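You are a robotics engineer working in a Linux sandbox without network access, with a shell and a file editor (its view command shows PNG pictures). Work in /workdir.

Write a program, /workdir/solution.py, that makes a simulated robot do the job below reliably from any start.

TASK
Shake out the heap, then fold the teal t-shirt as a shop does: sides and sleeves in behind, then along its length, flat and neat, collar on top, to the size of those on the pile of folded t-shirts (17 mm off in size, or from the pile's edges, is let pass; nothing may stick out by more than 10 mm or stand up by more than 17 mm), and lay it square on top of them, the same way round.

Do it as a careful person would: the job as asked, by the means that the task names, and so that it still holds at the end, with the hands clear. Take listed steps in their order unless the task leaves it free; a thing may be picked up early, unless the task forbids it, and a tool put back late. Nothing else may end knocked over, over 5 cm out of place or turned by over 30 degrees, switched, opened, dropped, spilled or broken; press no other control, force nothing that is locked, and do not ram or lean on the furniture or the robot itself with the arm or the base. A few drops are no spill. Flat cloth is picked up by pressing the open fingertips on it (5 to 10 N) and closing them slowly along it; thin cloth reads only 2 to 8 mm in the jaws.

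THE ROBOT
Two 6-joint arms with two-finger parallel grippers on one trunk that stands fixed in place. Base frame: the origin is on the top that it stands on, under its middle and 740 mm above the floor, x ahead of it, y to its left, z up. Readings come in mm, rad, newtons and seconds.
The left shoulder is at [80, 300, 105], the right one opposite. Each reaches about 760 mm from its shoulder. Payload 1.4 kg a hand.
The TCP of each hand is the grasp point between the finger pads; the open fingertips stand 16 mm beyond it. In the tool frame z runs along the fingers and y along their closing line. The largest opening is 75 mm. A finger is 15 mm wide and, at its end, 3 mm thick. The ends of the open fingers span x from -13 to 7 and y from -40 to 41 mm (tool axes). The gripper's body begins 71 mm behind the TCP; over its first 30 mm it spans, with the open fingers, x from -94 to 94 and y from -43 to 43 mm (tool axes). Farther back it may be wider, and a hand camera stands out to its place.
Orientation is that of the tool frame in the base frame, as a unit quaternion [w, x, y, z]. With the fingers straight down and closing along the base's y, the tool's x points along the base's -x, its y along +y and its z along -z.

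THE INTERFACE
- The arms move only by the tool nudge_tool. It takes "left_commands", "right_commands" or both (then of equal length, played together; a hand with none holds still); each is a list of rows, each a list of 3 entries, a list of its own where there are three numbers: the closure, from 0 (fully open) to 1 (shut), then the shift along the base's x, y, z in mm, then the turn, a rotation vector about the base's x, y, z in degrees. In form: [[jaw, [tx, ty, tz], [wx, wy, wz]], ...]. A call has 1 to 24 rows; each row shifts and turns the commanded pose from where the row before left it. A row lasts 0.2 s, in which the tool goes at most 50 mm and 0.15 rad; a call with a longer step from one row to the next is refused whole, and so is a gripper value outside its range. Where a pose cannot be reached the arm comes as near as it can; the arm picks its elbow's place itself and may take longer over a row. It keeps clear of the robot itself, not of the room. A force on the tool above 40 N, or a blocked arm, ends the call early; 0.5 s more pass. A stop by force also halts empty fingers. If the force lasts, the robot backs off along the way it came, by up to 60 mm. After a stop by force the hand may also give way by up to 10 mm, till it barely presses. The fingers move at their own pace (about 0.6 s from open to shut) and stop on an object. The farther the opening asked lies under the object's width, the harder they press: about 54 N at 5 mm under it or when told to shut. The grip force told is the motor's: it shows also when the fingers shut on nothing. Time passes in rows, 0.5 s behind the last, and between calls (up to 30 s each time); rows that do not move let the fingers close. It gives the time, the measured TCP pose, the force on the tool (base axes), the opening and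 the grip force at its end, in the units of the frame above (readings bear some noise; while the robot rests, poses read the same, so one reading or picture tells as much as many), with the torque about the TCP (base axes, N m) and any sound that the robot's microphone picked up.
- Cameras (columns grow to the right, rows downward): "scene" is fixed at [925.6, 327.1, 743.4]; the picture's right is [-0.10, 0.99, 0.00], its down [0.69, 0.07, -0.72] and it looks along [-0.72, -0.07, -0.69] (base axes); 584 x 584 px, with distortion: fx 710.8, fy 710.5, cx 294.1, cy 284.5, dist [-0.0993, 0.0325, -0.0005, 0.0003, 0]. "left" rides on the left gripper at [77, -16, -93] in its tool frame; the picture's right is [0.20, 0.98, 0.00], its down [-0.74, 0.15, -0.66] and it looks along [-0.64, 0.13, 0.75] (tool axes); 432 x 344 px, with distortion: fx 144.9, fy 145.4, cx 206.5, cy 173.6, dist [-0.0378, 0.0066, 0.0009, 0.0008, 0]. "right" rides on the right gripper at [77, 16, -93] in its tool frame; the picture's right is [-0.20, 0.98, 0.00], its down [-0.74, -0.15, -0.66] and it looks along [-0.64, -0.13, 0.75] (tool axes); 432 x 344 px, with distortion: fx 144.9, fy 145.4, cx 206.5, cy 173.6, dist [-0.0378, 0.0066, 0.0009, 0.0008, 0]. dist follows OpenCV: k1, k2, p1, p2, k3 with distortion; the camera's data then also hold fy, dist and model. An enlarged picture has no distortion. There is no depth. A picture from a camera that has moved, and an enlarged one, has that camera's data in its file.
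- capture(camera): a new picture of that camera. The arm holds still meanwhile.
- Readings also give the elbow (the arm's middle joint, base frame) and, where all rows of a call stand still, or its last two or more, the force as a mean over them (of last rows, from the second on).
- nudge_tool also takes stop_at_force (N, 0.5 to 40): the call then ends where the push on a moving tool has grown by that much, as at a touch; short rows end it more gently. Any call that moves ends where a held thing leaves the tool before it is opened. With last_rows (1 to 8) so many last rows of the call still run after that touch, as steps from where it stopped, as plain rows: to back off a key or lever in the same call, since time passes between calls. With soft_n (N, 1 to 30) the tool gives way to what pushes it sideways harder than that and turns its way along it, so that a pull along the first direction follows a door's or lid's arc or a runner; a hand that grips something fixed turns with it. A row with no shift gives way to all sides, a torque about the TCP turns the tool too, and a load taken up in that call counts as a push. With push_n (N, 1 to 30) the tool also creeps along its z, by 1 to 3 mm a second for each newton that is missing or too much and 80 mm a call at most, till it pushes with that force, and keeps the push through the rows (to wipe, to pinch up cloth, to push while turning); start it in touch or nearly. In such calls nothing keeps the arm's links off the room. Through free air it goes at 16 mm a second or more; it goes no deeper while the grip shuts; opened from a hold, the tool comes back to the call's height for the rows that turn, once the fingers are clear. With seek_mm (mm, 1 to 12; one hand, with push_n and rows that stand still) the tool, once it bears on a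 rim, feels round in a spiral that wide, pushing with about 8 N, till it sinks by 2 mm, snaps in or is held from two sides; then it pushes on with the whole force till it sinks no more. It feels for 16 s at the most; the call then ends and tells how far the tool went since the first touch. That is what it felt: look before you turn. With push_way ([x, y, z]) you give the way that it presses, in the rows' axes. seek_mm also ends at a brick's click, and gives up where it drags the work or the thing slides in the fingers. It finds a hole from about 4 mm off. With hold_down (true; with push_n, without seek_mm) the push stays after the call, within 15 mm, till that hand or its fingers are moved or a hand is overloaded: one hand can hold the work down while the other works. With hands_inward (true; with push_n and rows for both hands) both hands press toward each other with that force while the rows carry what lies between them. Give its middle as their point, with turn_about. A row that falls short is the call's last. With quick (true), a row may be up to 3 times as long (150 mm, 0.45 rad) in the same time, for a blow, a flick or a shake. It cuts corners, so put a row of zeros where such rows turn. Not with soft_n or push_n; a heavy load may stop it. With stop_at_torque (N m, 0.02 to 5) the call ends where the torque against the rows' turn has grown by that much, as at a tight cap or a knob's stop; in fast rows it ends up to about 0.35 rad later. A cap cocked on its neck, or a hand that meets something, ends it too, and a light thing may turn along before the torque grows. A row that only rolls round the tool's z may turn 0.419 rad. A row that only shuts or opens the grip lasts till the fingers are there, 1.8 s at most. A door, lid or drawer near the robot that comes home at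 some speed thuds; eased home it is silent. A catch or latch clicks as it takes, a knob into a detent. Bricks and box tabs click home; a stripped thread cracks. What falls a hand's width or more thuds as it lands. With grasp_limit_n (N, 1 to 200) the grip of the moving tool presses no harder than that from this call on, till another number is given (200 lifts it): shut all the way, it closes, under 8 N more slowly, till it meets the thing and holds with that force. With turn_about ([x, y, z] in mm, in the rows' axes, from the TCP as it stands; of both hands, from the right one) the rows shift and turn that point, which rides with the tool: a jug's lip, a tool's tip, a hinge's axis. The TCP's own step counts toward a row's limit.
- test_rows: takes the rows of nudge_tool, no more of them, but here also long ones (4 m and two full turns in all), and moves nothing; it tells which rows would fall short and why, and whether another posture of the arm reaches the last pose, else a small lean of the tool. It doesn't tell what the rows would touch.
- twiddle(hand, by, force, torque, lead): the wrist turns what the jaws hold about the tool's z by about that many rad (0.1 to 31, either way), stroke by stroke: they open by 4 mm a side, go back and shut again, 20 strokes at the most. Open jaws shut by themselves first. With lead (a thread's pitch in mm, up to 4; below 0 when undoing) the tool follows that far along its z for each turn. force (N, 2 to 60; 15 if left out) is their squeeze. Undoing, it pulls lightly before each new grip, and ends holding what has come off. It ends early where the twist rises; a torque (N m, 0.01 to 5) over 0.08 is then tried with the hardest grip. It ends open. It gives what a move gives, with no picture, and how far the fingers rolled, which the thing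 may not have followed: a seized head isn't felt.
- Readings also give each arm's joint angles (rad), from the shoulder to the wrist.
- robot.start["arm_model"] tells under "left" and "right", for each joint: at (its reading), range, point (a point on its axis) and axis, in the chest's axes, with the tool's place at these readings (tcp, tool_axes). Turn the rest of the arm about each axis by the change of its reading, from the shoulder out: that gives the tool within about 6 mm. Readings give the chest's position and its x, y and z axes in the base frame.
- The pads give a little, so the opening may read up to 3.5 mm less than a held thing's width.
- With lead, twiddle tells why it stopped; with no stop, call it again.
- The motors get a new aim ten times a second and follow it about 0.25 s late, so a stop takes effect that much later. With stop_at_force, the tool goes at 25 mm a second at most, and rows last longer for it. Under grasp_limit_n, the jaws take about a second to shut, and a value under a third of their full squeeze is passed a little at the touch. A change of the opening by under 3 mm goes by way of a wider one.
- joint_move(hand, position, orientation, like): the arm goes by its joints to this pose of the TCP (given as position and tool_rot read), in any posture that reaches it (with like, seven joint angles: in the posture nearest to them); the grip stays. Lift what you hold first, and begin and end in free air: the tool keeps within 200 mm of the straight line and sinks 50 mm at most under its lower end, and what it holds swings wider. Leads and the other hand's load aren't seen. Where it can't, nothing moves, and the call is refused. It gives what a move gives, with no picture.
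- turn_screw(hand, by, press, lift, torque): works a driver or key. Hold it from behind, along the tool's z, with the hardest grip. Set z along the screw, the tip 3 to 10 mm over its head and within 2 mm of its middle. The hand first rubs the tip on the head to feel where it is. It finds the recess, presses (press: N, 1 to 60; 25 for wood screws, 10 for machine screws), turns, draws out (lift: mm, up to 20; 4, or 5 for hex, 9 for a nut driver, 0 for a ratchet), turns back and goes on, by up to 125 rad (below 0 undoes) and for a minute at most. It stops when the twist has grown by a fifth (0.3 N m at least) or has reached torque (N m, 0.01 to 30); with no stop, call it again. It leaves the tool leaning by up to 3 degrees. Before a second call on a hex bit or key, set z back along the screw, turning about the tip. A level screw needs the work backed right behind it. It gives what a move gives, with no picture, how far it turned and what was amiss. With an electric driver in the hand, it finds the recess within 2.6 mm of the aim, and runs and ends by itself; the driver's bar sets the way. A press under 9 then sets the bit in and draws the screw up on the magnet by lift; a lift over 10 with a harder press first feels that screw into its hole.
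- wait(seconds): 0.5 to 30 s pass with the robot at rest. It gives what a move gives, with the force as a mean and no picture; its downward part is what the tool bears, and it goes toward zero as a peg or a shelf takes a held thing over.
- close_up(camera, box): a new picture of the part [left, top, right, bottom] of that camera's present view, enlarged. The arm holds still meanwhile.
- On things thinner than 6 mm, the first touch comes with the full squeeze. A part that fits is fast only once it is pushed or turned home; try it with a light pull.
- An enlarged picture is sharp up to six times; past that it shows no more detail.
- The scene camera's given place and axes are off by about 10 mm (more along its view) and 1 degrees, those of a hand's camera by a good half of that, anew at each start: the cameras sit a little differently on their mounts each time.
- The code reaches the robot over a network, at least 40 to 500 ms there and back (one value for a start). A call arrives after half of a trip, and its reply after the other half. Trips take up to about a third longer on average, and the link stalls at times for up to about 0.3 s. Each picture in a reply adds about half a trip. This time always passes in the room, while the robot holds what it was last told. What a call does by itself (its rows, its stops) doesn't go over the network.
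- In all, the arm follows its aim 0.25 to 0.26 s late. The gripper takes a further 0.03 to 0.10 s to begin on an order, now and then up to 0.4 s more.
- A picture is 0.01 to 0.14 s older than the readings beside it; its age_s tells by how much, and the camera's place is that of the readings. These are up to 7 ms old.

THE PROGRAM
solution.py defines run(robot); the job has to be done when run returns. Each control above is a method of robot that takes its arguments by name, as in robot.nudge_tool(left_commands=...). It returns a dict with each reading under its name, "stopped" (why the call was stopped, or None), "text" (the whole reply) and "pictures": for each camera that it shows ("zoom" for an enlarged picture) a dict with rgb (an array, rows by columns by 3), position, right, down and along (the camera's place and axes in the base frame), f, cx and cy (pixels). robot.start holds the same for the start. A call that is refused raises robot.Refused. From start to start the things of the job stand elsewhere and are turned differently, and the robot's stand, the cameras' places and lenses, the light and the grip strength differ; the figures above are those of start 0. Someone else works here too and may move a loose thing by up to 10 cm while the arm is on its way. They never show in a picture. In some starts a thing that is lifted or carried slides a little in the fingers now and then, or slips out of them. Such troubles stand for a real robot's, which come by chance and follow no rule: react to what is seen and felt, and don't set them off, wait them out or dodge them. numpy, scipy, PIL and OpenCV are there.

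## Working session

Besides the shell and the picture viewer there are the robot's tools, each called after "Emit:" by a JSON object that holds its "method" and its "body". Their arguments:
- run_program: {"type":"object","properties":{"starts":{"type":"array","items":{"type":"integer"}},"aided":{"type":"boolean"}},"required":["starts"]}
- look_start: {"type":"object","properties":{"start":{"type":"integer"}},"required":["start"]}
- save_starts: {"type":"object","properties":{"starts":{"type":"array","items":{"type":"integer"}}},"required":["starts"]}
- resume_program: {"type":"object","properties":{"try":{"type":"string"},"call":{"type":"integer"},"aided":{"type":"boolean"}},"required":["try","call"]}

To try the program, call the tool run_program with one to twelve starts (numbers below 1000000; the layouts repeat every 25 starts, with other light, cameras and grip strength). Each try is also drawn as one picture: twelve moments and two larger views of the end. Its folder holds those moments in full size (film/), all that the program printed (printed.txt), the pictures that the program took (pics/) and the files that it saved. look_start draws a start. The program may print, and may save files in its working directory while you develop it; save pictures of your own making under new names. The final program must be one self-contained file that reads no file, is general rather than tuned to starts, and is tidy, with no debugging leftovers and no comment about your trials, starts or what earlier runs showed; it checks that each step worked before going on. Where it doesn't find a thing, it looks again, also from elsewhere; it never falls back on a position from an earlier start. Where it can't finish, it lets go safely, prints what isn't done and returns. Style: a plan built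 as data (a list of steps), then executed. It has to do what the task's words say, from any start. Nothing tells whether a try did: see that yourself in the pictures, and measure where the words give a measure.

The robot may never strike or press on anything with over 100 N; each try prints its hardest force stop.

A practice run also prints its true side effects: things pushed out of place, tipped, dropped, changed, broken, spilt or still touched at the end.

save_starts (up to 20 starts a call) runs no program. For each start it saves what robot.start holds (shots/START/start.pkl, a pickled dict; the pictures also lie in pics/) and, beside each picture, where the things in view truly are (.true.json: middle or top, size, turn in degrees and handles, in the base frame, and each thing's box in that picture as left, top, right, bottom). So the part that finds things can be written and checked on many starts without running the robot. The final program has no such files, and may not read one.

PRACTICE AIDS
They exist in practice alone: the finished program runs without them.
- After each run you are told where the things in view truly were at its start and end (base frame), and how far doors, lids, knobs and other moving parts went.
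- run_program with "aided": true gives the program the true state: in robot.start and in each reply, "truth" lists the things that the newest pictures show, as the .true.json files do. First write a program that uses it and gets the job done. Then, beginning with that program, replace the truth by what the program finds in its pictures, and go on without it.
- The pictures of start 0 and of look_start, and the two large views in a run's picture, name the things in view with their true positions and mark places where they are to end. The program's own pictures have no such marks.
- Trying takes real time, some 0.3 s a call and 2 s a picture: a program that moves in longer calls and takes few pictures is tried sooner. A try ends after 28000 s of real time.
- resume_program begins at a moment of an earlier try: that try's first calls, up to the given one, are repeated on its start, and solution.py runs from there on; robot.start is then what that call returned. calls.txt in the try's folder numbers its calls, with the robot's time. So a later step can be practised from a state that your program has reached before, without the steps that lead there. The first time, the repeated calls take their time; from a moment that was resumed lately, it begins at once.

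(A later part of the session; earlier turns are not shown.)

```bash
cd /workdir/dev; cat src/g_job.py
```

```text
# ------------------------------------------------------------------ the job

LET_PASS = {'off in size': 17, "off the pile's edges": 17, 'sticks out': 10, 'stands up': 17}
Laid = collections.namedtuple('Laid', 'how frame')      # how the last step left the shirt, and in which frame


class Job(Bench):
    """The steps by which the shirt gets from the heap onto the pile."""

    def __init__(self, robot):
        super().__init__(robot)
        self.side = 1                   # 1 where the pile lies to the right of the free table, else -1
        self.laid = Laid('heaped', None)

    def survey(self):
        views = self.eyes.calibrate()
        self.top = free_top(self.eyes, views)
        pile_at = shirt_at = ELSEWHERE[-1]
        with contextlib.suppress(Trouble):
            self.pile = Pile(self.eyes, views)
            pile_at = self.pile.frame.origin
        with contextlib.suppress(Trouble):
            shirt_at = Cloth(self.eyes, views, 4).middle
        self.side = 1 if self.find_pile(pile_at).frame.origin[1] < 0 else -1
        keep('survey', top=self.top, pile=dict(self.pile.__dict__, frame=(self.pile.frame.origin, self.pile.frame.angle)), errors=self.eyes.errors, wood=self.eyes.wood)  #dev
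        trace(_time.ctime(), 'pile', _f(self.pile.frame.origin), round(self.pile.frame.angle), round(self.pile.length), round(self.pile.width), self.pile.height)  #dev
        self.find_cloth(shirt_at)

    def crease(self, side):
        """How far the crease on that side lies from the shirt's axis, at the collar and at the hem.

        It narrows toward the collar, since the shoulders spread again when the sleeves hang in the last fold."""
        return self.pile.width / 2 + np.array([V['first'] if side == self.side else V['second'], V['hem']])

    # what the steps need to see

    def face_down(self):
        return flat_shirt(self.cloth, 18) if self.cloth.print is None else None

    def loose_end(self):
        """The end to hang the cloth from: what hung lowest, one that brings the front to the top, or a pointed one."""
        cloth, shirt, (how, frame) = self.cloth, self.face_down(), self.laid
        if shirt:
            return cloth.outline[(shirt.local(cloth.outline) @ [-1, self.side]).argmax()]
        if how in ('loosened', 'strung', 'spread'):
            return cloth.outline[frame.local(cloth.outline)[:, 0].argmin()]
        if how != 'heaped' and cloth.chest:
            return cloth.outline[(cloth.chest.local(cloth.outline) @ [1, -0.7 * self.side]).argmax()]
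        return min(cloth.ends(), key=cloth.bluntness)

    def far_corners(self):
        """Two corners to spread the cloth by: its ends, or what hung lowest and the end that is farther from that."""
        cloth, (how, frame) = self.cloth, self.laid
        if not (how == 'strung' or (how == 'spread' and cloth.area > OPENED)):
            return None
        corners = cloth.ends()
        if how == 'spread' and not (cloth.chest and cloth.chest.ahead @ frame.ahead > 0.8):
            ahead, left = frame.local(cloth.outline).T
            lowest = cloth.outline[ahead.argmin()]
            corners = lowest, max(cloth.outline[[left.argmin(), left.argmax()]], key=lambda end: distance(end, lowest))
        corners = self.shared_out(corners)
        face_up = not cloth.chest or level(corners[1] - corners[0]) @ cloth.chest.left > 0
        return corners if face_up and distance(*corners) > 355 and in_reach(zip(HANDS, corners), 40) else None

    def hem(self):
        """Grips at both corners of the hem."""
        found = self.cloth.area > OPENED and not self.face_down() and hem_of(self.cloth, 6)
        if not found:
            return None
        hem, half = found
        inside = 55 if self.laid.how == 'flat' and half < HALF_WIDTH - 12 else 28       # clear of a corner that is turned over
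        points = self.shared_out([hem(14, side * (half - inside), 2) for side in (1, -1)])
        return {hand: (point, hem.angle) for hand, point in zip(HANDS, points)} if in_reach(zip(HANDS, points)) else None

    def along_crease(self, shirt, side):
        """Grips at both ends of the crease on that side of the shirt."""
        (collar_hand, hem_hand), (collar, hem) = HANDS[::self.side], self.crease(side)
        spots = shirt.place(np.linspace((0, side * collar), (-450, side * hem), 226))
        footing = self.cloth.footing(spots, shirt.angle)
        if (footing > 12).sum() < 150:
            return None
        points = {collar_hand: spots[footing > 5][0], hem_hand: spots[footing > 12][-1]}
        return {hand: (level(point, 2), shirt.angle) for hand, point in points.items()} if in_reach(points.items()) else None

    def first_crease(self):
        shirt = flat_shirt(self.cloth)
        return self.along_crease(shirt, self.side) if shirt and face_up(self.cloth, shirt) else None

    def folded_side(self, sides):
        """The shirt's frame, if it lies face up with these sides folded in along their creases."""
        if self.laid.how != 'folded':
            return None
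        edges = np.concatenate([np.linspace(*np.c_[[0, -450], side * (self.crease(side) + 4)], 16)[2:13] for side in sides])
        shirt, misfit = self.cloth.fitted(self.laid.frame, np.r_[edges, COLLAR_MARKS])
        trace('  sides?', _f(shirt.origin[:2]), round(shirt.angle), _f(misfit), _f(extent(self.cloth, shirt)), self.cloth.print is not None and _f(shirt.local(self.cloth.print)))  #dev
        neat = np.percentile(np.abs(misfit), 90) < 18 and np.ptp(extent(self.cloth, shirt)) > SHORTEST - 10
        return shirt if neat and face_up(self.cloth, shirt) else None

    def second_crease(self):
        shirt = self.folded_side([self.side])
        return shirt and self.along_crease(shirt, -self.side)

    def strip(self):
        return self.folded_side([1, -1])

    def pile_shows(self):
        """Whether the pile shows beside the shirt, outside the place where it was."""
        warm = warmth(self.eyes, self.cloth.views, self.pile.height)
        astray = agreed(warm > 0.35, np.isfinite(warm)) & grown(self.cloth.mask, 50) & ~grown(self.pile.mask, 10)
        return grown(astray & (self.cloth.depth < -10), -5).any()

    def flaws(self):
        """By how many mm the shirt on the pile misses each demand; None if it doesn't lie on it the same way round."""
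        cloth, pile = self.cloth, self.pile
        ahead, left = pile.frame.local(cloth.outline).T
        half = np.array([pile.length, pile.width]) / 2 + RIM
        beyond = np.array([[-ahead.min(), -left.min()], [ahead.max(), left.max()]]) - half
        flanks, middle = np.abs(ahead + 15) < half[0] - 35, np.abs(left) < half[1] - 30
        edges = [(-left, flanks), (left, flanks), (-ahead, middle)]
        if np.abs(beyond).max() > 50 or not cloth.chest or cloth.chest.ahead @ pile.frame.ahead < 0.95 or self.pile_shows():
            trace('RESULT none', _f(beyond.ravel()), cloth.chest and cloth.chest.ahead @ pile.frame.ahead, self.pile_shows()); final_look(self)  #dev
            return None
        bulges = [out.max() - np.percentile(out[along & (out > 0)], 60) for out, along in edges]
        ledges = [cloth.ledge(pile.frame, side) for side in (-1, 1)]
        trace('RESULT back,right,front,left', _f(beyond.ravel()), 'size', _f(beyond.sum(0)), 'bulges', _f(bulges), 'ledges', _f(ledges), 'hump', cloth.hump(pile.frame), 'pile', round(pile.length), round(pile.width), pile.height); mark(outline_of(pile.mask), (255, 128, 0), True); final_look(self)  #dev
        return dict(zip(LET_PASS, (np.abs(beyond.sum(0)).max(), np.abs(beyond).max(), max(bulges + ledges), cloth.hump(pile.frame))))

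    def neat_on_pile(self, strictness):
        """Whether the shirt lies on the pile with no flaw over that share of what is let pass."""
        flaws = self.flaws()
        if flaws is None:
            print('  the shirt does not lie square on the pile')
            return False
        print('  ' + ', '.join(f'{name} by {size:.0f} mm' for name, size in flaws.items()))
        return all(round(size) <= round(strictness * LET_PASS[name]) for name, size in flaws.items())

    # the steps

    def string_out(self, end):
        """Hang the cloth from one end and lay it out in a line: its lowest corner becomes the other end."""
        hand = min(HANDS, key=lambda each: straining(each, end) + 600 * (MIRROR[each] == self.side))
        yaw = bearing(level(end) - BASE[hand])
        point = self.lying_at(self.cloth.hold_near(end, yaw))
        far_hand = other(hand)
        angles = {angle: 0.0 for angle in range(0, 360, 10) if MIRROR[hand] * heading(angle)[1] < -0.3}
        frame = self.place_for(angles, mirrored([(20, 40), (-150, 90), (-450, 90)]),
                               [(hand, 0, 0, FARTHEST), (hand, -430, 0, FARTHEST), (far_hand, -430, 0, 560)])
        above = (level(self.cloth.middle) + frame(-400)) / 2
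        reach = level(above - BASE[hand])
        above += reach * (np.clip(np.linalg.norm(reach), 300, 480) / np.linalg.norm(reach) - 1)
        lift, lay = [point + 50 * UP, above + 590 * UP], [frame(-430, 0, 490), frame(-30, 0, 50), frame(0, 0, 15)]
        self.pinch({hand: (point, yaw)}, {hand: lift})
        for way in (lift, lay):
            turn = bearing(way[-1] - BASE[hand]) - bearing(self.arms.tip(hand) - BASE[hand])
            self.carry({hand: way}, step=36, turn=turn)
        fingers = chain(hand, self.arms.joints[hand])[1][:, 2]
        self.arms.release([hand], {hand: -40 * fingers})
        self.find_cloth(frame(-230))
        return Laid('loosened' if self.laid.how in ('folded', 'piled') else 'strung', frame)

    def hang_and_lay(self, grips, span, path, angles, outline, later, shake=False, **manner):
        """Let the cloth hang taut between both hands, and lay it down along a path of (ahead, up) in a frame.

        That frame is chosen among the angles, for the outline and for the points that the hands must reach later."""
        way = 1 if heading(next(iter(angles)))[0] > 0 else -1
        ends = [(hand, ahead, -way * MIRROR[hand] * span / 2, farthest) for hand in HANDS
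                for ahead, farthest in ((0, 620), (path[0][0], 670))]
        frame = self.place_for(angles, outline, ends + later)
        lay = np.array([[*frame(ahead, 0, up), 90 + wrap(frame.angle + 90 * way - 90), span] for ahead, up in path])
        first, last = pose_of({hand: grip[0] for hand, grip in grips.items()}), lay[0] + [0, 0, 35, 0, 0]
        lift = [first + [0, 0, 45, 0, 0]]
        for share in (0.15, 0.4, 0.7, 1):
            pose = first + (last - first) * share
            pose[:2] += (self.cloth.middle - (first[:2] + last[:2]) / 2) * 2 * share * (1 - share)
            pose[2] = last[2] * min(1, 0.25 + 1.7 * share)
            lift.append(pose)
        self.pinch(grips, abreast([*lift, *lay]), **manner)
        self.carry(abreast(lift), step=30)
        glance(self)  #dev
        taut = distance(*(fingertips(hand, self.arms.measured(hand)) for hand in HANDS))
        last[4] = lay[:, 4] = min(span, taut + 14)
        if shake:
            self.shake(abreast([last + [0, 0, 70, 0, -10]]), 2)
        self.carry(abreast(lay), step=24)
        self.arms.release(HANDS)
        self.find_cloth(frame(path[0][0] / 2))
        return frame

    def shared_out(self, corners):
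        """Two corners, for the left hand and the right one."""
        def cost(pair):
            crossing = max(0, abs(wrap(bearing(pair[0] - pair[1]) - 90)) - 90)
            return sum(straining(hand, corner, 630) for hand, corner in zip(HANDS, pair)) + 5 * crossing ** 2

        return min(itertools.permutations(corners), key=cost)

    def spread(self, corners):
        """Shake the cloth by two corners and lay it out toward the robot."""
        yaw = bearing(corners[0] - corners[1])
        points = [self.lying_at(self.cloth.hold_near(corner, yaw)) for corner in corners]
        span = max(distance(*corners) + 10, SLEEVE_SPAN) - sum(map(distance, points, corners))
        lower_corners = [(hand, -290, MIRROR[hand] * 130, FARTHEST) for hand in HANDS]
        frame = self.hang_and_lay({hand: (point, yaw) for hand, point in zip(HANDS, points)}, span,
                                  [(-310, 325), (-35, 45), (0, 10)], dict.fromkeys(range(140, 221, 5), 0.0),
                                  mirrored([(10, span / 2), (-100, 160), (-310, 160)]), lower_corners, shake=True)
        return Laid('spread', frame)

    def spread_from_hem(self, grips):
        """Hang the shirt from the corners of its hem and lay it out with the collar toward the robot."""
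        span, length = distance(grips['left'][0], grips['right'][0]) - 20, 411
        collar_hand, hem_hand = HANDS[::self.side]
        crease_ends = [(collar_hand, 35 - length, -90 * self.side, FARTHEST), (hem_hand, -5, -90 * self.side, 605)]
        outline = mirrored([(20, 150), (-190, 155), (-290, 190), (-length, 70)])
        frame = self.hang_and_lay(grips, span, [(-length, length + 15), (-35, 45), (0, 10)],
                                  dict.fromkeys(range(-30, 31, 3), 0.0), outline, crease_ends, inward=14)
        return Laid('flat', frame)

    def fold_first_side(self, grips):
        """Hang the shirt from the line of one crease and lay it down onto the side that hangs beyond it."""
        side, half = self.side, self.pile.width / 2
        span = distance(grips['left'][0], grips['right'][0]) + 14
        best = bearing([math.copysign(1, self.pile.frame.ahead[0]), side])
        angles = {best + 90 * side + turn: 1.0 * turn ** 2 for turn in range(-30, 31, 3)}
        next_crease = [(hand, 31 - 2 * half, MIRROR[hand] * span / 2, FARTHEST) for hand in HANDS]
        outline = np.array([(25, 205), (-210, 205), (-220, 0), (-280, -110), (-210, -190), (25, -215)]) * [1, side]
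        frame = self.hang_and_lay(grips, span, [(-265, 320), (-250, 255), (-35, 45), (0, 8)], angles, outline, next_crease)
        return Laid('folded', Frame(frame(28 - half, -side * (span / 2 + 30)), frame.angle - 90 * side))

    def fold_second_side(self, grips):
        """Lift the other crease over the shirt and lay it back, so that the side slides in behind."""
        collar_hand, hem_hand = HANDS[::self.side]
        lift, lay = {}, {}
        collar, hem = self.pile.width - np.array([32, 28])
        for hand, stretch, rise, peak in ((collar_hand, 7, collar, collar + 36), (hem_hand, -7, hem, hem)):    # the sleeve must hang free
            way = [Frame(*grips[hand])(stretch, self.side * inward, up)
                   for inward, up in ((20, 35), (80, 115), (rise - 12, peak), (rise, rise), (25, 32), (0, 8))]
            lift[hand], lay[hand] = way[:3], way[3:]
        self.pinch(grips, {hand: lift[hand] + lay[hand] for hand in HANDS})
        self.carry(lift, step=20)
        glance(self)  #dev
        self.carry(lay, step=15)
        self.arms.release(HANDS)
        self.find_cloth(self.laid.frame(-215), 6)
        return self.laid

    def fold_onto_pile(self, shirt):
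        """Lift the strip by its middle, so that it hangs doubled, and lay it on the pile with the collar's half on top."""
        pile = self.find_pile(self.pile.frame.origin)
        way = 1 if shirt.ahead[0] < 0 else -1
        crease, top = V['crease'] - pile.length, pile.height + 20
        fold = Frame(shirt(crease), shirt.angle - self.side * V['skew'])
        bed = Frame(pile.frame(-pile.length / 2), pile.frame.angle + self.side * V['turn'])
        grips = {hand: (fold(0, way * MIRROR[hand] * V['half'], 3), fold.angle + 90) for hand in HANDS}
        first = pose_of({hand: grips[hand][0] for hand in HANDS}) + [0, 0, 0, 0, 4]
        line = first[3] + wrap(bed.angle - fold.angle)
        lay = [[*bed(ahead, 0, top + up), line, first[4]] for ahead, up in ((246, 222), (236, 200), (77, 50), (33, 18))]
        lift = [first + [0, 0, 60, 0, 0], *np.linspace(first + [0, 0, top + 222, 0, 0], lay[0], 3)]
        leans = [0, 25 * way, 40 * way]
        self.pinch(grips, abreast(lift + lay[1:]), [0] * 4 + leans, jaw=WIDE_OPEN, force=9, rows=12, least=4.5)
        self.carry(abreast(lift[:2]), step=20)
        scene_zoom(self.arms.robot, [shirt(i - 215, j, z) for i in (-150, 150) for j in (-170, 170) for z in (0, 300)])  #dev
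        self.carry(abreast(lift[2:]), step=20)
        glance(self)  #dev
        self.carry(abreast(lay[1:]), step=13, leans=leans)
        trace('   ', describe(self.arms.joints)); glance(self)  #dev
        self.arms.release(HANDS, dict.fromkeys(HANDS, -45 * pile.frame.ahead + 8 * UP))
        return self.see_on_pile()

    def see_on_pile(self):
        self.find_cloth(self.pile.frame.origin, self.pile.height + 28)
        return Laid('piled', self.pile.frame)

    def recover(self):
        """After a trouble: let go, and look at the shirt anew."""
        for _ in range(6):
            try:
                self.let_go()
                self.find_cloth(self.cloth.middle)
                if distance(self.cloth.middle, self.pile.frame.origin) < 70:
                    self.laid = self.see_on_pile()
                elif self.laid.how == 'piled':
                    self.laid = Laid('heaped', None)
                return
            except MISHAPS as trouble:
                print('  still in trouble:', trouble)
                trace('TROUBLE again', trouble)  #dev
        raise Trouble('the hands and the shirt could not be put in order')
```

```bash
cd /workdir/dev; cat src/f_bench.py src/e_shirt.py src/d_things.py
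```

```text
# ------------------------------------------------------------------ handling cloth

NEAREST, FARTHEST = 200, 590            # from its base, where a hand works well on the table
ELSEWHERE = ((400, 350), (400, -350), (400, 0))     # where to look for what is not where it was expected


def other(hand):
    return HANDS[hand == 'left']


def resting(hand):
    return lookout(hand, -0.6 * MIRROR[hand])


def straining(hand, points, farthest=FARTHEST):
    """A cost for working at these points: small within easy reach, large beyond it."""
    toward = np.asarray(points)[..., :2] - BASE[hand][:2]
    reach = np.linalg.norm(toward, axis=-1)
    return (np.maximum(0, reach - farthest) ** 2 + 0.002 * (reach - 400) ** 2
            + 0.5 * np.maximum(0, NEAREST - reach) ** 2 + 0.5 * np.maximum(0, 70 - toward[..., 0]) ** 2)


def in_reach(points, slack=0):
    """Whether each (hand, point) lies where that hand can pinch, or no more than `slack` beyond."""
    return all(np.linalg.norm(point[:2] - BASE[hand][:2]) < 655 + slack for hand, point in points)


def abreast(poses):
    """Ways for both hands through poses (x, y, z, bearing from the right hand to the left one, span)."""
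    poses = np.array(poses, float)
    across = np.array([heading(angle) * span / 2 for angle, span in poses[:, 3:]])
    return {'left': poses[:, :3] + across, 'right': poses[:, :3] - across}


def pose_of(points):
    across = points['left'] - points['right']
    return np.array([*(points['left'] + points['right']) / 2, 90 + wrap(bearing(across) - 90), np.linalg.norm(across[:2])])


class Bench:
    """The table as last seen, and the ways in which the hands pick cloth up from it and lay it down."""

    def __init__(self, robot):
        self.arms = Arms(robot)
        self.planner, self.eyes = self.arms.planner, Eyes(self.arms)
        self.top = self.pile = self.cloth = None

    def overlook(self, place):
        """Views from high up on both sides of a place."""
        yaws = {hand: math.radians(bearing(level(place) - BASE[hand])) - 0.5 * MIRROR[hand] for hand in HANDS}
        self.arms.travel({hand: lookout(hand, np.clip(yaws[hand], -0.65, 0.65)) for hand in HANDS}, SHUT)
        if any(self.arms.holds(hand) for hand in HANDS):
            raise Trouble('cloth hangs on a finger')
        return [self.eyes.look(hand) for hand in HANDS]

    def enlarged(self, views, mask, height):
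        outline = outline_of(grown(mask, 35))
        return [self.eyes.look_closely(view, np.c_[outline, np.full(len(outline), height)]) for view in views]

    def looks(self, place):
        """Ever more views: first of the place, then of the rest of the table."""
        views = []
        for spot in (place, *ELSEWHERE):
            views = views + self.overlook(spot)
            yield views

    def find_cloth(self, place, height=4):
        """Look at the shirt, first where it should be, and from other places until all of it is seen."""
        for views in self.looks(place):
            try:
                cloth = Cloth(self.eyes, views, height)
            except Trouble:
                continue
            if cloth.whole:
                close = self.enlarged(views if len(views) == 2 else self.overlook(cloth.middle), cloth.mask, height)
                closer = Cloth(self.eyes, close, height)
                self.cloth = closer if closer.whole else cloth
                record(self, close, height)  #dev
                return
        for hand in HANDS:
            if all(self.eyes.teal_at_fingertips(view) for view in views if view.hand == hand):
                self.shake_off(hand)
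                raise Trouble('the shirt was caught on a finger')
        self.cloth = Cloth(self.eyes, views, height)
        record(self, views, height)  #dev

    def find_pile(self, place):
        """Look at the pile, first where it should be, then from other places."""
        for views in self.looks(place):
            try:
                rough = Pile(self.eyes, views, self.pile and self.pile.height)
            except Trouble:
                continue
            if len(views) > 2 or distance(rough.frame.origin, place) > 40:
                views = self.overlook(rough.frame.origin)
            views = self.enlarged(views, rough.mask, rough.height)
            self.pile = self.planner.pile = Pile(self.eyes, views)
            keep('pile', views=[view.__dict__ for view in views], wood=self.eyes.wood, height=rough.height)  #dev
            return self.pile
        raise Trouble('the pile is not in sight')

    def lying_at(self, point):
        """The height at which cloth is pinched at this point of the table or of the pile."""
        return level(point, self.pile.height + 14 if self.pile.distance(level(point)) < -5 else 2)

    def place_for(self, angles, outline, points):
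        """The frame in which the outline lies on the free table and each (hand, ahead, left, farthest) is in reach.

        The angles that it may have come with costs of their own."""
        room = signed_depth(self.top & ~grown(self.pile.mask, 20))
        origins = MAP[::5, ::5][room[::5, ::5] > 0]
        edge = np.concatenate([np.linspace(a, b, 4, endpoint=False) for a, b in zip(outline, np.roll(outline, -1, 0))])
        best = []
        for angle, cost in angles.items():
            turn = Frame((0, 0), angle)
            cost += 0.3 * (np.maximum(0, 10 - sample(room, origins[:, None] + turn.place(edge))) ** 2).sum(1)
            for hand, ahead, left, farthest in points:
                spots = origins + turn(ahead, left)[:2]
                cost += straining(hand, spots, farthest)
                cost += 0.1 * np.maximum(0, 60 - self.pile.distance(np.c_[spots, np.zeros(len(spots))])) ** 2
            best.append((Frame(origins[cost.argmin()], angle), cost.min()))
        frame, cost = min(best, key=lambda option: option[1])
        trace('  place', _f(frame.origin[:2]), round(frame.angle), 'cost', round(cost)); mark(frame.place(outline), (255, 255, 0), True)  #dev
        return frame

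    def pinch(self, grips, ways, leans=None, jaw=HALF_OPEN, force=6, rows=5, least=EMPTY, inward=0):
        """Pinch up the cloth at the grips ({hand: (point, ridge yaw)}), in a stance that suits the ways to come.

        The hands come `inward` mm nearer to their middle while they shut."""
        arms, hands = self.arms, list(grips)
        idle = {hand: resting(hand) for hand in HANDS if hand not in grips}
        posture, cost = self.planner.best_stance(dict(arms.joints, **idle), grips, ways, leans)
        trace('  stance', round(cost), describe(posture, hands)); mark([grip[0] for grip in grips.values()])  #dev
        points = {hand: grips[hand][0] for hand in hands}
        middle = np.mean(list(points.values()), 0)
        outward = {hand: (point - middle) / (np.linalg.norm(point - middle) + 1) for hand, point in points.items()}
        high, *above = (self.planner.shifted(posture, {hand: points[hand] + apart * outward[hand] + up * UP for hand in hands})
                        for apart, up in ((25, 130), (5, 75), (0, 45), (0, 32)))
        arms.travel(high, jaw)
        self.check_unmoved(points)
        arms.play([{hand: stage[hand] for hand in hands} for stage in above])
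        for extra in (0, 4):
            arms.press({hand: points[hand] for hand in hands}, force + extra)
            arms.shut({hand: -inward * outward[hand] for hand in hands}, force + extra, rows)
            hands = [hand for hand in hands if arms.opening(hand) < least]
            if not hands:
                return
            arms.play([{hand: above[-1][hand] for hand in hands}] * 2, jaw)
        raise Trouble('the fingers caught too little cloth')

    def check_unmoved(self, points):
        red = self.eyes.colours([self.eyes.look(hand) for hand in points], max(point[2] for point in points.values()))[0]
        near = np.min([np.linalg.norm(MAP - point[:2], axis=-1) for point in points.values()], 0) < 110
        expected = red[:, near & (self.cloth.depth > 12)]
        if (np.abs(expected) < 0.05).sum() > 0.15 * np.isfinite(expected).sum() + 30:
            raise Trouble('the shirt has moved')

    def carry(self, ways, **manner):
        """Move what the hands hold, and see that they still hold it."""
        self.arms.carry(ways, **manner)
        if not all(self.arms.holds(hand) for hand in ways):
            raise Trouble('the cloth slipped out')

    def open_spot(self, hands):
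        """A place in the open middle of the table, which these hands reach."""
        room = signed_depth(self.top & ~self.pile.mask)
        spots = MAP[room > min(190, room.max() - 10)]
        return level(spots[sum(straining(hand, spots) for hand in hands).argmin()])

    def hover(self, hand, point):
        """Take one hand to a point in the air, with the other one out of its way."""
        self.arms.travel({other(hand): resting(other(hand))})
        stance = self.planner.stance(self.arms.joints, {hand: (point, bearing(point - BASE[hand]), 0)})[0]
        self.arms.travel({hand: stance[hand]})

    def shake(self, ways, times):
        """Flick the hands to the ends of the ways and back."""
        still = {hand: self.arms.joints[hand] for hand in ways}
        away = self.planner.route(self.arms.joints, ways, 200)[0][-1]
        self.arms.play([away, away, still, still] * times, quick=True)

    def shake_off(self, hand):
        """Free a finger from cloth that has caught on it: shake the open hand, then stroke the table with it."""
        spot = self.open_spot([hand])
        self.hover(hand, spot + 260 * UP)
        self.arms.grip([hand], WIDE_OPEN)
        self.shake({hand: [spot + 385 * UP]}, 4)
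        self.arms.carry({hand: [spot + [0, sideways, up] for sideways, up in ((0, 25), (45, 15), (-45, 15), (0, 200))]}, 35)

    def let_go(self):
        """Lower whatever hangs from the hands onto the free table, open them and raise them."""
        arms = self.arms
        arms.anchor()
        for hand in HANDS:
            if arms.tip(hand)[2] < 110:
                arms.release([hand], jaw=min(HALF_OPEN, arms.jaw[hand]))
        holding = [hand for hand in HANDS if arms.holds(hand)]
        if not holding:
            return
        spot = self.open_spot(holding)
        if len(holding) == 2:
            *_, height, _, span = pose_of({hand: arms.tip(hand) for hand in HANDS})
            arms.carry(abreast([[*spot[:2], up, 90, span] for up in (height, 50)]), 30)
        else:
            self.hover(holding[0], spot + 250 * UP)
            arms.carry({holding[0]: [spot + 50 * UP]}, 30)
        arms.release(holding, jaw=WIDE_OPEN)
        arms.carry({hand: [arms.tip(hand) + 100 * UP] for hand in holding}, 45)
# ------------------------------------------------------------------ how the shirt lies
# The shirt's frame has its origin between the collar's points and looks away from the hem. Marks are (ahead, left) in mm.

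HALF_WIDTH, SLEEVE_SPAN, PRINT_AT = 155, 470, -160
OPENED = 66000                          # square mm that the shirt covers once it is no longer a bundle
SHORTEST = 380                          # from the hem to the collar's points, for the shirt to count as laid out


def mirrored(marks):
    """Marks on the left side, and back again on the right side."""
    return np.array([(ahead, side * left) for side in (1, -1) for ahead, left in marks[::side]], float)


COLLAR_MARKS = mirrored([(-9, 15), (-3, 42), (-11, 70)])


def hem_marks(half):
    return mirrored([(0, left) for left in (15, 45, 75, 105)] + [(ahead, half) for ahead in (35, 60, 85, 110)])


def extent(cloth, frame, half=70):
    """Where the cloth begins and ends along the frame's axis."""
    ahead, left = frame.local(cloth.outline).T
    near = ahead[np.abs(left) < half]
    return (np.percentile(near, 15), near.max()) if len(near) else (0, 0)


def hem_of(cloth, tolerance):
    """A frame on the hem's middle and half the hem's width, if the hem and both its corners lie flat."""
    found = []
    for angle in range(0, 360, 4):
        ahead, left = Frame((0, 0), angle).local(cloth.outline).T
        back = np.percentile(ahead, 3)
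        sides = left[(ahead > back + 35) & (ahead < back + 100)]
        if ahead.max() - back > 220 and abs(np.ptp(sides) / 2 - HALF_WIDTH) < 18:
            half = np.ptp(sides) / 2 - 3
            frame = Frame(Frame((0, 0), angle)(back, (sides.min() + sides.max()) / 2), angle)
            found.append((np.abs(sample(cloth.depth, frame.place(hem_marks(half)))).mean(), half, frame))
    if found:
        _, half, frame = min(found, key=lambda option: option[0])
        frame, misfit = cloth.fitted(frame, hem_marks(half))
        trace('  hem?', round(half), _f(misfit))  #dev
        if np.percentile(np.abs(misfit), 85) < tolerance:
            return frame, half
    return None


def flat_shirt(cloth, tolerance=9):
    """The shirt's frame, if it lies flat from the hem to the collar, either way up."""
    hem = hem_of(cloth, 9)
    if hem:
        frame, half = hem
        length = extent(cloth, frame)[1]
        sides = mirrored([(ahead - length, half) for ahead in (40, 80, 120)])
        shirt, misfit = cloth.fitted(Frame(frame(length), frame.angle),
                                     np.r_[COLLAR_MARKS, mirrored([(-25, 98), (-38, 124)]), sides])
        trace('  flat?', round(length), _f(misfit), cloth.print is not None and _f(shirt.local(cloth.print)))  #dev
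        if length > SHORTEST and max(np.abs(misfit[:10]).max(), np.abs(misfit[10:]).mean()) < tolerance:
            return shirt
    return None


def face_up(cloth, shirt):
    """Whether the print shows in its place on the chest."""
    return cloth.print is not None and (np.abs(shirt.local(cloth.print) - [PRINT_AT, 0]) < [40, 24]).all()
# ------------------------------------------------------------------ the things on the table

THICKNESS = 21                          # of a folded shirt; its edge lies half as high
RIM = 4                                 # by which its widest parts reach beyond its straight sides


def signed_depth(mask):
    """How many mm each cell lies inside the mask's edge; below zero outside it."""
    return np.where(mask, depth_in(mask) - CELL / 2, CELL / 2 - depth_in(~mask))


def sample(field, points):
    """A map's values at points of any leading shape."""
    cells = np.moveaxis(to_cells(points), -1, 0)
    return map_coordinates(field.astype(np.float32), cells[::-1].reshape(2, -1), order=1, mode='nearest').reshape(cells.shape[1:])


def free_top(eyes, views):
    """The part of the table that is bare, or has only the shirt on it."""
    red, yellow, _ = eyes.colours(views, 0)
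    bare = ((np.abs(red) < 0.12) & (np.abs(yellow) < 0.14)) | ((red < -0.5) & (yellow > -0.5))
    top = grown(grown(2 * bare.sum(0) > np.isfinite(red).sum(0), 24), -36)
    clear = np.min([np.linalg.norm(MAP - BASE[hand][:2], axis=-1) for hand in HANDS], 0) > 100
    return grown(filled(outline_of(top)), 12) & clear & (MAP[..., 0] > 70)


def box_of(mask, angle):
    """Middle, length and width of the mask along about that direction, from its straight sides."""
    points = outline_of(mask)
    for _ in range(3):
        frame = Frame(points.mean(0), angle)
        along, across = frame.local(points).T
        middle = np.abs(along - (along.min() + along.max()) / 2) < 0.36 * np.ptp(along)
        sides = [middle & (sign * across > 0) for sign in (1, -1)]
        angle += math.degrees(np.mean([np.polyfit(along[side], across[side], 1)[0] for side in sides]))
    left, right = (np.median(across[side]) for side in sides)
    back, front = np.percentile(along, [4, 99.5])
    return Frame(frame((back + front) / 2, (left + right) / 2), angle), front - back + CELL, left - right + CELL


def warmth(eyes, views, height):
    """For each view and cell, how much more orange than the wood it shows; NaN if unseen."""
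    red, yellow, _ = eyes.colours(views, height)
    return yellow + np.maximum(red, yellow)     # red is cut off in bright pictures


class Pile:
    """The folded shirts: the height of the top one's edge, its size, and a frame in its middle that points to the collar."""

    def __init__(self, eyes, views, height=None):
        def agreement(z):
            shown = warmth(eyes, views, z) / half
            both = near & (np.isfinite(shown).sum(0) > 1)
            return (agreed(shown > 1, np.isfinite(shown)) & both).sum() / (1 + ((shown > 1).any(0) & both).sum())

        warm = warmth(eyes, views, height or 30)
        core = grown(np.nansum(warm.clip(-0.2, 0.45), 0) > 0.2 * np.isfinite(warm).sum(0), -24)
        if core.sum() * CELL ** 2 < 6000:
            raise Trouble('the pile is not in sight')
        core = filled(outline_of(core))
        near = grown(core, 70)
        half = np.array([np.nanmedian(np.r_[each[core], 0.5]) for each in warm])[:, None, None] / 2
        self.height = height or max(np.arange(1.5, 5) * THICKNESS, key=agreement)
        warm = warmth(eyes, views, self.height)
        self.mask = filled(outline_of(agreed(warm > half, np.isfinite(warm)) & near))
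        _, (first, second), angle = cv2.minAreaRect(outline_of(self.mask).astype(np.float32))
        angle += 90 * (second > first)
        frame, length, width = box_of(self.mask, angle)
        ends = frame.local(MAP[self.mask])
        ends = ends[np.abs(ends[:, 0]) > length / 2 - 14, 0]
        self.frame, self.length, self.width = box_of(self.mask, frame.angle + 180 * (np.sign(ends).sum() > 0))

    def distance(self, points):
        """How far points lie outside the pile."""
        local = np.concatenate([np.abs(self.frame.local(points)), points[..., 2:]], -1)
        return outside_box(local - [self.length / 2 + 8, self.width / 2 + 8, self.height + 8])


class Cloth:
    """The teal shirt as the views show it from above."""

    def __init__(self, eyes, views, height):
        self.views, self.height = views, height
        red, yellow, _ = eyes.colours(views, height)
        seen = np.isfinite(red)
        teal = agreed((red < -0.36) & (yellow > -0.5), seen) & grown(agreed((red < -0.5) & (yellow > -0.5), seen), 6)
        if grown(teal, -6).sum() * CELL ** 2 < 4000:
            raise Trouble('the shirt is not in sight')
        whole = outline_of(grown(grown(teal, -4), 24))
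        hull = grown(filled(cv2.convexHull(whole.astype(np.float32))[:, 0]), -24)
        paler = agreed((red < -0.14) | ((yellow > 0.3) & (red < 0.02)), seen) & hull
        self.outline = outline_of(grown(grown(teal | paler, -3), 3) & grown(hull, 12))
        self.mask = filled(self.outline)
        self.depth = signed_depth(self.mask)
        self.area, self.middle = self.mask.sum() * CELL ** 2, MAP[self.mask].mean(0)
        self.whole = not (grown(self.mask, 8) & ~seen.any(0)).any()
        printed = grown(grown(paler & agreed(red > -0.45, seen) & (self.depth > 10), -5), 5)
        self.print = MAP[printed].mean(0) if printed.sum() * CELL ** 2 > 2000 else None
        inked = (red > -0.45) & ((red < -0.07) | (yellow > 0.25)) & (self.depth > 10)
        sun, wave = (np.concatenate([MAP[grown(each, -4)] for each in inked & (sign * (yellow + 0.1) > 0)]) for sign in (1, -1))
        clear = min(len(sun), len(wave)) * CELL ** 2 > 350 * len(views)
        self.chest = Frame(wave.mean(0), bearing(sun.mean(0) - wave.mean(0))) if clear else None    # looks to the collar

    def footing(self, spots, yaw):
        """How far inside the cloth both half-open fingertips stand at these spots, for a ridge along yaw."""
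        return np.min([sample(self.depth, spots + Frame((0, 0), yaw)(along, across)[:2])
                       for along in (-7, 7) for across in (-19, 19)], 0)

    def hold_near(self, point, yaw, margin=8):
        """The place nearest to the point where the fingers can pinch a ridge along yaw."""
        spots = MAP[self.depth > 0]
        lack = np.maximum(0, margin - self.footing(spots, yaw))
        return spots[(np.linalg.norm(spots - point[:2], axis=1) + 8 * lack).argmin()]

    def ends(self):
        """The two points of the outline that lie farthest apart."""
        hull = cv2.convexHull(self.outline.astype(np.float32))[:, 0].astype(float)
        return max(itertools.combinations(hull, 2), key=lambda pair: np.linalg.norm(pair[0] - pair[1]))

    def bluntness(self, point):
        return (np.linalg.norm(MAP[self.mask] - point, axis=1) < 50).sum()

    def ledge(self, frame, side):
        """How far a lower layer shows beside the top one on that side: a line of shadow then runs inside the outline."""
        ahead, left = frame.local(self.outline).T
        flank = (side * left > 0) & (np.abs(ahead - 20) < 50)
        along, inset = np.mgrid[-20:70, 2:46]
        edge = np.polyval(np.polyfit(ahead[flank], left[flank], 1), along)
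        found = []
        for view in self.views[-2:]:
            dips = []
            for fan in np.arange(-0.05, 0.3, 0.025):
                tone = view.tone(frame.place(np.stack([along, edge - side * (inset + fan * (along - 60))], -1)), self.height)
                dips.append(np.median(np.minimum(tone[:, :-8], tone[:, 8:]) - tone[:, 4:-4], 0))
            darkest = np.max(dips, 0)
            if darkest.max() > 0.08:
                found.append(inset[0, 4 + darkest.argmax()])
        return np.mean(found or [0])

    def hump(self, frame):
        """How far the highest part round the frame's origin stands above the usual top, from the grain in two views."""
        first, second = self.views[-2:]
        spots = frame.place(np.moveaxis(np.mgrid[-105:75, -85:85], 0, -1))
        across = heading(bearing(first.position - second.position) + 90)[:2]
        heights = self.height + np.arange(-24, 46, 2.0)
        grains = [first.grain(spots, z) for z in heights]
        match = max((np.array([blurred(grain * second.grain(spots + shift * across, z), 8) for grain, z in zip(grains, heights)])
                     for shift in np.arange(-9, 10, 1.5)), key=lambda scores: scores.max(0).mean())
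        tops = cv2.medianBlur(heights[match.argmax(0)].astype(np.uint8), 25)[(match.max(0) > 0.3) & (sample(self.depth, spots) > 8)]
        return np.percentile(tops, 99) - np.median(tops) if tops.size else 0.0

    def fitted(self, frame, points):
        """The frame, moved so that its points lie on the outline, and how far inside it each of them then lies."""
        def misfit(x):
            return sample(self.depth, Frame(x[:2], x[2] / 4).place(points))

        x = np.array([*frame.origin[:2], 4 * frame.angle])
        for tolerance in np.repeat([25, 10, 4], 4):
            errors = misfit(x)
            slope = np.stack([(misfit(x + step) - misfit(x - step)) / 4 for step in 2 * np.eye(3)], 1)
            weights = 1 / (1 + (errors / tolerance) ** 2)
            x -= np.linalg.solve(slope.T @ (slope * weights[:, None]) + 0.05 * np.eye(3), slope.T @ (weights * errors))
        return Frame(x[:2], x[2] / 4), misfit(x)
```

```bash
cd /workdir/dev; cat src/b_arms.py; sed -n 1,60p src/a_model.py; cat hooks.py
```

```text
# ------------------------------------------------------------------ moving the arms

STIFFNESS = np.array([80, 80, 80, 10, 10, 10.0])                 # N m per rad
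FRICTION = np.array([0.006, 0.015, 0.017, 0.021, 0.010, 0.016])  # rad by which a joint trails its command
SAG = np.array([0, -0.002, 0.005, 0, 0, 0])
SHUT, HALF_OPEN, WIDE_OPEN = 1.0, 0.5, 0.0
EMPTY = 0.7                                                      # mm that shut fingers read with no cloth in them


def lookout(hand, yaw):
    """High, folded posture in which the hand's camera looks down on the table."""
    return np.array([yaw, -0.24, 1.12, 1.44, -0.2 * MIRROR[hand], 1.95 * MIRROR[hand]])


def pressing(hand, q, force):
    """What the soft joints must be told beyond q for the fingertips to press straight down with that force."""
    heights = fingertips(hand, np.vstack([q, q + 1e-5 * np.eye(6)]))[:, 2]
    return -force * (heights[1:] - heights[0]) / 1e-2 / STIFFNESS


class Arms:
    """Both arms, driven by their joints through the rows of nudge_tool."""

    def __init__(self, robot):
        self.robot, self.reply, self.planner = robot, robot.start, Planner()
        self.offset = {hand: np.zeros(6) for hand in HANDS}      # true joints less read joints
        self.joints = {hand: self.measured(hand) for hand in HANDS}
        self.command = dict(self.joints)
        self.trend = {hand: np.zeros(6) for hand in HANDS}       # the way in which each joint last moved
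        self.jaw = dict.fromkeys(HANDS, WIDE_OPEN)

    def measured(self, hand):
        a, sign = self.reply[hand + '_joint angles'], MIRROR[hand]
        return np.array([sign * a[0], a[1], a[3], a[4], sign * (a[5] - math.pi / 2), sign * a[6]]) + self.offset[hand]

    def tip(self, hand):
        return fingertips(hand, self.joints[hand])

    def opening(self, hand):
        return self.reply[hand + '_opening']

    def holds(self, hand):
        return self.jaw[hand] == SHUT and self.opening(hand) > EMPTY

    def anchor(self):
        """Make the commanded poses known, since rows only tell changes."""
        for hand in HANDS:
            q, sign = np.clip(self.command[hand], LOW + 0.03, HIGH - 0.03), MIRROR[hand]
            tcp, axes, _ = chain(hand, q)
            like = [sign * q[0], q[1], 0.0, q[2], q[3], sign * q[4] + math.pi / 2, sign * q[5]]
            try:
                self.reply = self.robot.joint_move(
                    hand=hand, position=tcp.tolist(), like=[float(angle) for angle in like],
                    orientation=np.roll(Rotation.from_matrix(axes).as_quat(), 1).tolist())
                self.command[hand] = q
            except self.robot.Refused:
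                continue

    def play(self, stages, jaw=None, force=0.0, quick=False):
        """Go through the stages ({hand: joints}). Jaw and downward force are one value, or one for each stage."""
        hands, rows = list(stages[0]), []
        was = {hand: self.measured(hand) for hand in hands}
        last = {hand: self.command[hand] for hand in hands}
        for stage, closure, push in zip(stages, np.broadcast_to(jaw, len(stages)), np.broadcast_to(force, len(stages))):
            aim = {}
            for hand, q in stage.items():
                if q is not self.joints[hand]:
                    self.trend[hand] = np.clip(self.trend[hand] + (q - was[hand]) / 0.006, -1, 1)
                self.joints[hand] = was[hand] = q
                self.jaw[hand] = self.jaw[hand] if closure is None else float(closure)
                aim[hand] = np.clip(q - self.offset[hand] + FRICTION * self.trend[hand] - SAG + pressing(hand, q, push),
                                    LOW + 0.01, HIGH - 0.01)
            rows += self.split(last, aim, 3 if quick else 1)
            last = aim
        for first in range(0, len(rows), 24):
            self.send(rows[first:first + 24], quick)

    def split(self, last, aim, pace):
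        """Rows ({hand: (joints, row)}) from one command to the next, none too long."""
        for count in itertools.count(1):
            steps, longest = {}, 0.0
            for hand in aim:
                q = np.linspace(last[hand], aim[hand], count + 1)
                tcp, axes, _ = chain(hand, q)
                shifts = np.diff(tcp, axis=0)
                turns = Rotation.from_matrix(axes[1:] @ np.swapaxes(axes[:-1], 1, 2)).as_rotvec()
                longest = max(longest, np.linalg.norm(shifts, axis=1).max() / 49, np.linalg.norm(turns, axis=1).max() / 0.147,
                              np.abs(q[1] - q[0]).max() / 0.16)
                steps[hand] = [(at, [self.jaw[hand], shift.tolist(), np.degrees(turn).tolist()])
                               for at, shift, turn in zip(q[1:], shifts, turns)]
            if longest <= pace:
                return [{hand: steps[hand][i] for hand in aim} for i in range(count)]

    def send(self, rows, quick):
        commands = {hand + '_commands': [row[hand][1] for row in rows] for hand in rows[0]}
        try:
            self.reply = self.robot.nudge_tool(**commands, quick=quick)
        except self.robot.Refused as refusal:
            self.joints = {hand: self.measured(hand) for hand in HANDS}
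            raise Trouble(f'a move was refused: {refusal}') from None
        self.command.update({hand: rows[-1][hand][0] for hand in rows[0]})
        trace_move(self, rows)  #dev
        if self.reply['stopped'] or any(words in self.reply['text'] for words in ('out of reach', 'commanded pose is now')):
            for hand in rows[0]:
                self.joints[hand] = self.measured(hand)
                self.command[hand] = self.joints[hand] - self.offset[hand]
            raise Trouble(self.reply['stopped'] or 'an arm fell short')

    def grip(self, hands, jaw):
        self.play([{hand: self.joints[hand] for hand in hands}], jaw)

    def carry(self, ways, step=20, leans=None, turn=0.0, quick=False):
        """Take the fingertips through the ways' points, `step` mm to a row."""
        self.play(self.planner.route(self.joints, ways, step, leans, turn)[0], quick=quick)

    def travel(self, goals, jaw=None):
        """Take empty hands to other postures: directly or folded up, at once or in turn, whichever is clear."""
        def folded(q):
            return np.array([q[0], -0.2, 1.25, 1.35, 0.0, q[5]])

        options, count = {}, 15
        for hand in HANDS:
            start, end = self.joints[hand], goals.get(hand)
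            vias = [[], [folded(end)], [folded(start)], [folded(start), folded(end)]] if hand in goals else [[]]
            options[hand] = []
            for via in vias:
                corners = np.array([start, *via, goals.get(hand, start)])
                marks = np.r_[0, np.cumsum(np.abs(np.diff(corners, axis=0)).max(1) + 1e-6)]
                path = np.stack([np.interp(np.linspace(0, marks[-1], count), marks, column) for column in corners.T], 1)
                balls = chain(hand, path)[2]
                clear = (balls[..., 2] - RADII).min(1)
                risk = max(0, min(clear[0], clear[-1], 130) - 5 - clear.min()) + max(0, 20 - own_gaps(hand, balls).min())
                options[hand].append((path, balls, marks[-1], 0.2 * risk))
        along, wait, done = np.arange(count), np.zeros(count, int), np.full(count, count - 1)
        timings = [(along, along), (np.r_[along, done], np.r_[wait, along]), (np.r_[wait, along], np.r_[along, done])]
        ranked = []
        for left, right, (i, j) in itertools.product(options['left'], options['right'], timings):
            room = gaps(left[1][i], right[1][j]).min(1)
            length = max(left[2], right[2]) if len(i) == count else left[2] + right[2]
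            ranked.append((length + left[3] + right[3] + 0.2 * max(0, min(40, room[0], room[-1]) - room.min()),
                           {'left': left[0][i], 'right': right[0][j]}))
        paths = min(ranked, key=lambda option: option[0])[1]
        self.play([{hand: paths[hand][i] for hand in goals} for i in range(1, len(paths['left']))], jaw)

    def press(self, points, force):
        """From just above, set the fingertips on the points and press, without pushing sideways."""
        joints, stages = self.joints, []
        for height in (20, 12, 6, 1, -2):
            joints = self.planner.shifted(joints, {hand: point + UP * (height + 7 * abs(chain(hand, joints[hand])[1][2, 0]))
                                                   for hand, point in points.items()})
            stages.append({hand: joints[hand] for hand in points})
        self.play(stages + stages[-1:] * 2, force=np.array([0, 0, 0, 0, 0.2, 0.6, 1]) * force)

    def shut(self, drifts, force, rows):
        """Close the pressing fingers slowly along the cloth, while each hand moves by its drift."""
        hands = list(drifts)
        stages = [{hand: self.joints[hand] for hand in hands}] * rows
        if np.any(list(drifts.values())):
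            end = self.planner.shifted(self.joints, {hand: self.tip(hand) + drifts[hand] for hand in hands})
            stages = [{hand: self.joints[hand] + share * (end[hand] - self.joints[hand]) for hand in hands}
                      for share in np.linspace(0, 1, rows + 1)[1:]]
        self.play(stages, np.linspace(self.jaw[hands[0]], SHUT, rows + 1)[1:], force * np.linspace(1.05, 0.8, rows))
        self.play(stages[-1:], SHUT, force * 0.8)

    def release(self, hands, wipes=None, jaw=HALF_OPEN):
        """Open, stroke the pinched ridge flat by the wipes, if any, and rise."""
        self.grip(hands, jaw)
        start = {hand: (self.tip(hand), chain(hand, self.joints[hand])[1]) for hand in hands}
        strokes = [(share, 0) for share in (0.25, 0.5, 0.75, 1)] if wipes else []
        joints, stages = self.joints, []
        for share, rise in strokes + [(1, 20), (1, 45), (1, 80)]:
            goals = {hand: (tip + UP * rise + (share * wipes[hand] if wipes else 0), axes, 8 * np.eye(3))
                     for hand, (tip, axes) in start.items()}
            joints = self.planner.settle(joints, goals, 2)[0]
            stages.append({hand: joints[hand] for hand in hands})
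        self.play(stages)
import collections
import contextlib
import itertools
import math
import time

import cv2
import numpy as np
from scipy.ndimage import map_coordinates
from scipy.spatial.transform import Rotation

HANDS = ('left', 'right')
UP = np.array([0.0, 0.0, 1.0])


class Trouble(Exception):
    """A step went wrong. The hands let go, and the plan goes on from what the cameras show."""


MISHAPS = (Trouble, ValueError, IndexError, cv2.error)      # the last three: a picture showed nothing to measure


def heading(angle):
    """Level unit vector at an angle in degrees."""
    return np.array([math.cos(math.radians(angle)), math.sin(math.radians(angle)), 0.0])


def bearing(v):
    return math.degrees(math.atan2(v[1], v[0]))


def wrap(angle, turn=360):
    return (angle + turn / 2) % turn - turn / 2


def level(point, z=0.0):
    return np.array([point[0], point[1], z], float)


def distance(first, second):
    """Between two points, seen from above."""
    return math.dist(first[:2], second[:2])


def turned(axis, angle):
    return Rotation.from_rotvec(axis * angle, degrees=True).as_matrix()


class Frame:
    """A place and a direction on the table. Called with (ahead, left, up), it gives a point of the base frame."""

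    def __init__(self, origin, angle):
        self.origin, self.angle = level(origin), angle
        self.ahead, self.left = heading(angle), heading(angle + 90)

    def __call__(self, ahead, left=0.0, up=0.0):
        return self.origin + self.ahead * ahead + self.left * left + UP * up

    def place(self, points):
        return self.origin[:2] + np.asarray(points) @ np.array([self.ahead[:2], self.left[:2]])
import time as _time, pickle as _pickle, os as _os, inspect as _inspect
np.set_printoptions(linewidth=220, suppress=True)
_T=[_time.time()]; _LOG=[]; _N=[0]
def trace(*a):
    with open('log.txt','a') as f: print(*a,file=f)
def _f(v): return ','.join(str(int(round(x))) for x in v)
def trace_move(arms,rows):
    r=arms.reply; who=[f.function for f in _inspect.stack(0)[3:5]]; now=_time.time()
    extra=[l for l in r['text'].split('\n') if l and not any(l.startswith(x) for x in('left_','right_','time_s','chest','left joints','right joints','hardest','stops so','stopped'))]
    msg=f"  {who[1]}.{who[0]} t={r['time_s']} r{now-_T[0]:.0f}"; _T[0]=now
    for h in rows[0]:
        p=fingertips(h,arms.measured(h)); msg+=f" | {h[0]} {_f(p)} e {_f(p-fingertips(h,rows[-1][h][0]+arms.offset[h]) if np.abs(rows[-1][h][0]+arms.offset[h]-arms.joints[h]).max()>.3 else p-arms.tip(h))} F {_f(r[h+'_force'])} op {r[h+'_opening']}"
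    if len(rows[0])==2: msg+=f" gap {gaps(*[chain(h,arms.measured(h))[2] for h in HANDS]).min():.0f}"
    trace(msg,r['stopped'] or '',extra or '')
def describe(Q,hands=HANDS):
    out=[]
    for h in hands:
        R=chain(h,Q[h])[1]; y=ridge_of(R); out.append(f"{h[0]} yaw {y:.0f} tilt {math.degrees(math.atan2(R[:,2]@heading(y),-R[2,2])):.0f} lean {math.degrees(math.asin(R[2,1])):.0f}")
    return out
def keep(name,**things):
    _N[0]+=1; _pickle.dump(things,open(f'k{_N[0]:03d}_{name}.pkl','wb'))
def truth_of(robot,camera='scene'):
    r=robot.capture(camera=camera); return next((t for t in r.get('truth') or [] if 'teal' in t['name']),None)
def scene_zoom(robot,points):
    import sys; sys.path.insert(0,'/workdir/dev'); from geo import project
    d=robot.start['pictures']['scene']; uv=project(d,np.array(points,float)); H,W=d['rgb'].shape[:2]; lo=np.clip(uv.min(0),0,[W-60,H-60]); hi=np.clip(uv.max(0),lo+50,[W,H])
    r=robot.close_up(camera='scene',box=[int(v) for v in(*lo,*hi)]); t=next((t for t in r.get('truth') or [] if 'teal' in t['name']),None)
    if t: trace('    ',str([t['own_corners'],t['neck'],t['corners']]).replace('.0','').replace(' ',''),t['lies_open'],t['top_z'])
def record(bench,views,height):
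    c=bench.cloth; t=truth_of(bench.arms.robot,views[0].hand) if AIDED[0] else None
    for v in views: v.__class__=View
    keep('cloth',views=[v.__dict__ for v in views],wood=bench.eyes.wood,height=height,truth=t,outline=c.outline,print=c.print,time=bench.arms.reply['time_s'])
    im=np.zeros(MAP.shape[:2]+(3,),np.float32); n=np.zeros(MAP.shape[:2])
    for v in views:
        tone,seen=v.from_above(height); w=seen/(np.linalg.norm(MAP-v.position[:2],axis=-1)**2+200**2)**4*1e20; im+=np.exp(tone-bench.eyes.wood[v.hand]+np.log([150,112,86]))*w[...,None]; n+=w
    im=np.clip(im/(n[...,None]+1e-9)-8,0,255).astype(np.uint8); _TOP[:]=[im]
    for p in (t['own_corners']+[t['neck']] if t else []): cv2.circle(im,tuple(to_cells(p).astype(int).tolist()),2,(255,0,0),-1)
    save_top()
    trace(f'SEEN k{_N[0]:03d} area {c.area:.0f} mid {_f(c.middle)} print {None if c.print is None else _f(c.print)}',t and (str([t['own_corners'],t['neck']]).replace('.0','').replace(' ',''),t['lies_open'],t['top_z']) or '')
def save_top(): cv2.imwrite(f'top{_N[0]:03d}.png',np.ascontiguousarray(_TOP[0].transpose(1,0,2)[70:420,170:620,::-1]))
def mark(points,colour=(255,0,255),line=False):
    if not _TOP: return
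    P=to_cells(np.array([np.asarray(p)[:2] for p in points])).round().astype(np.int32)
    if line: cv2.polylines(_TOP[0],[P],True,colour,1)
    else:
        for p in P: cv2.circle(_TOP[0],tuple(p.tolist()),4,colour,1)
    save_top()
_TOP=[]; AIDED=[True]
def glance(b):
    r=b.arms.robot.capture(camera='scene'); t=next((t for t in r.get('truth') or [] if 'teal' in t['name']),None)
    keep('glance',pic=r['pictures']['scene'],tips={h:b.arms.tip(h) for h in HANDS},truth=t)
    if r['pictures']['scene'] is not None: cv2.imwrite(f'gl{_N[0]:03d}.jpg',r['pictures']['scene']['rgb'][...,::-1])
    if t: trace(f'     gl{_N[0]:03d}',str([t['own_corners'],t['neck']]).replace('.0','').replace(' ',''),t['lies_open'],t['top_z'])
    b.glanced=t; b.scene=r['pictures']['scene']
_T0=_time.time(); _START=int(_os.getcwd().split('start')[-1]) if 'start' in _os.getcwd() else 0; V={}; CAP=[45,58]
def out_of_time(taken,index):
    m=(_time.time()-_T0)/60; return m>CAP[1] or (index<3 and m>CAP[0]-8*(2-index))
def final_look(job):
    scene_zoom(job.arms.robot,[job.pile.frame(i,j,z) for i in(-140,140) for j in(-130,130) for z in(0,90)])
    r=job.arms.robot.capture(camera='scene'); keep('truth',truth=r.get('truth'))
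```

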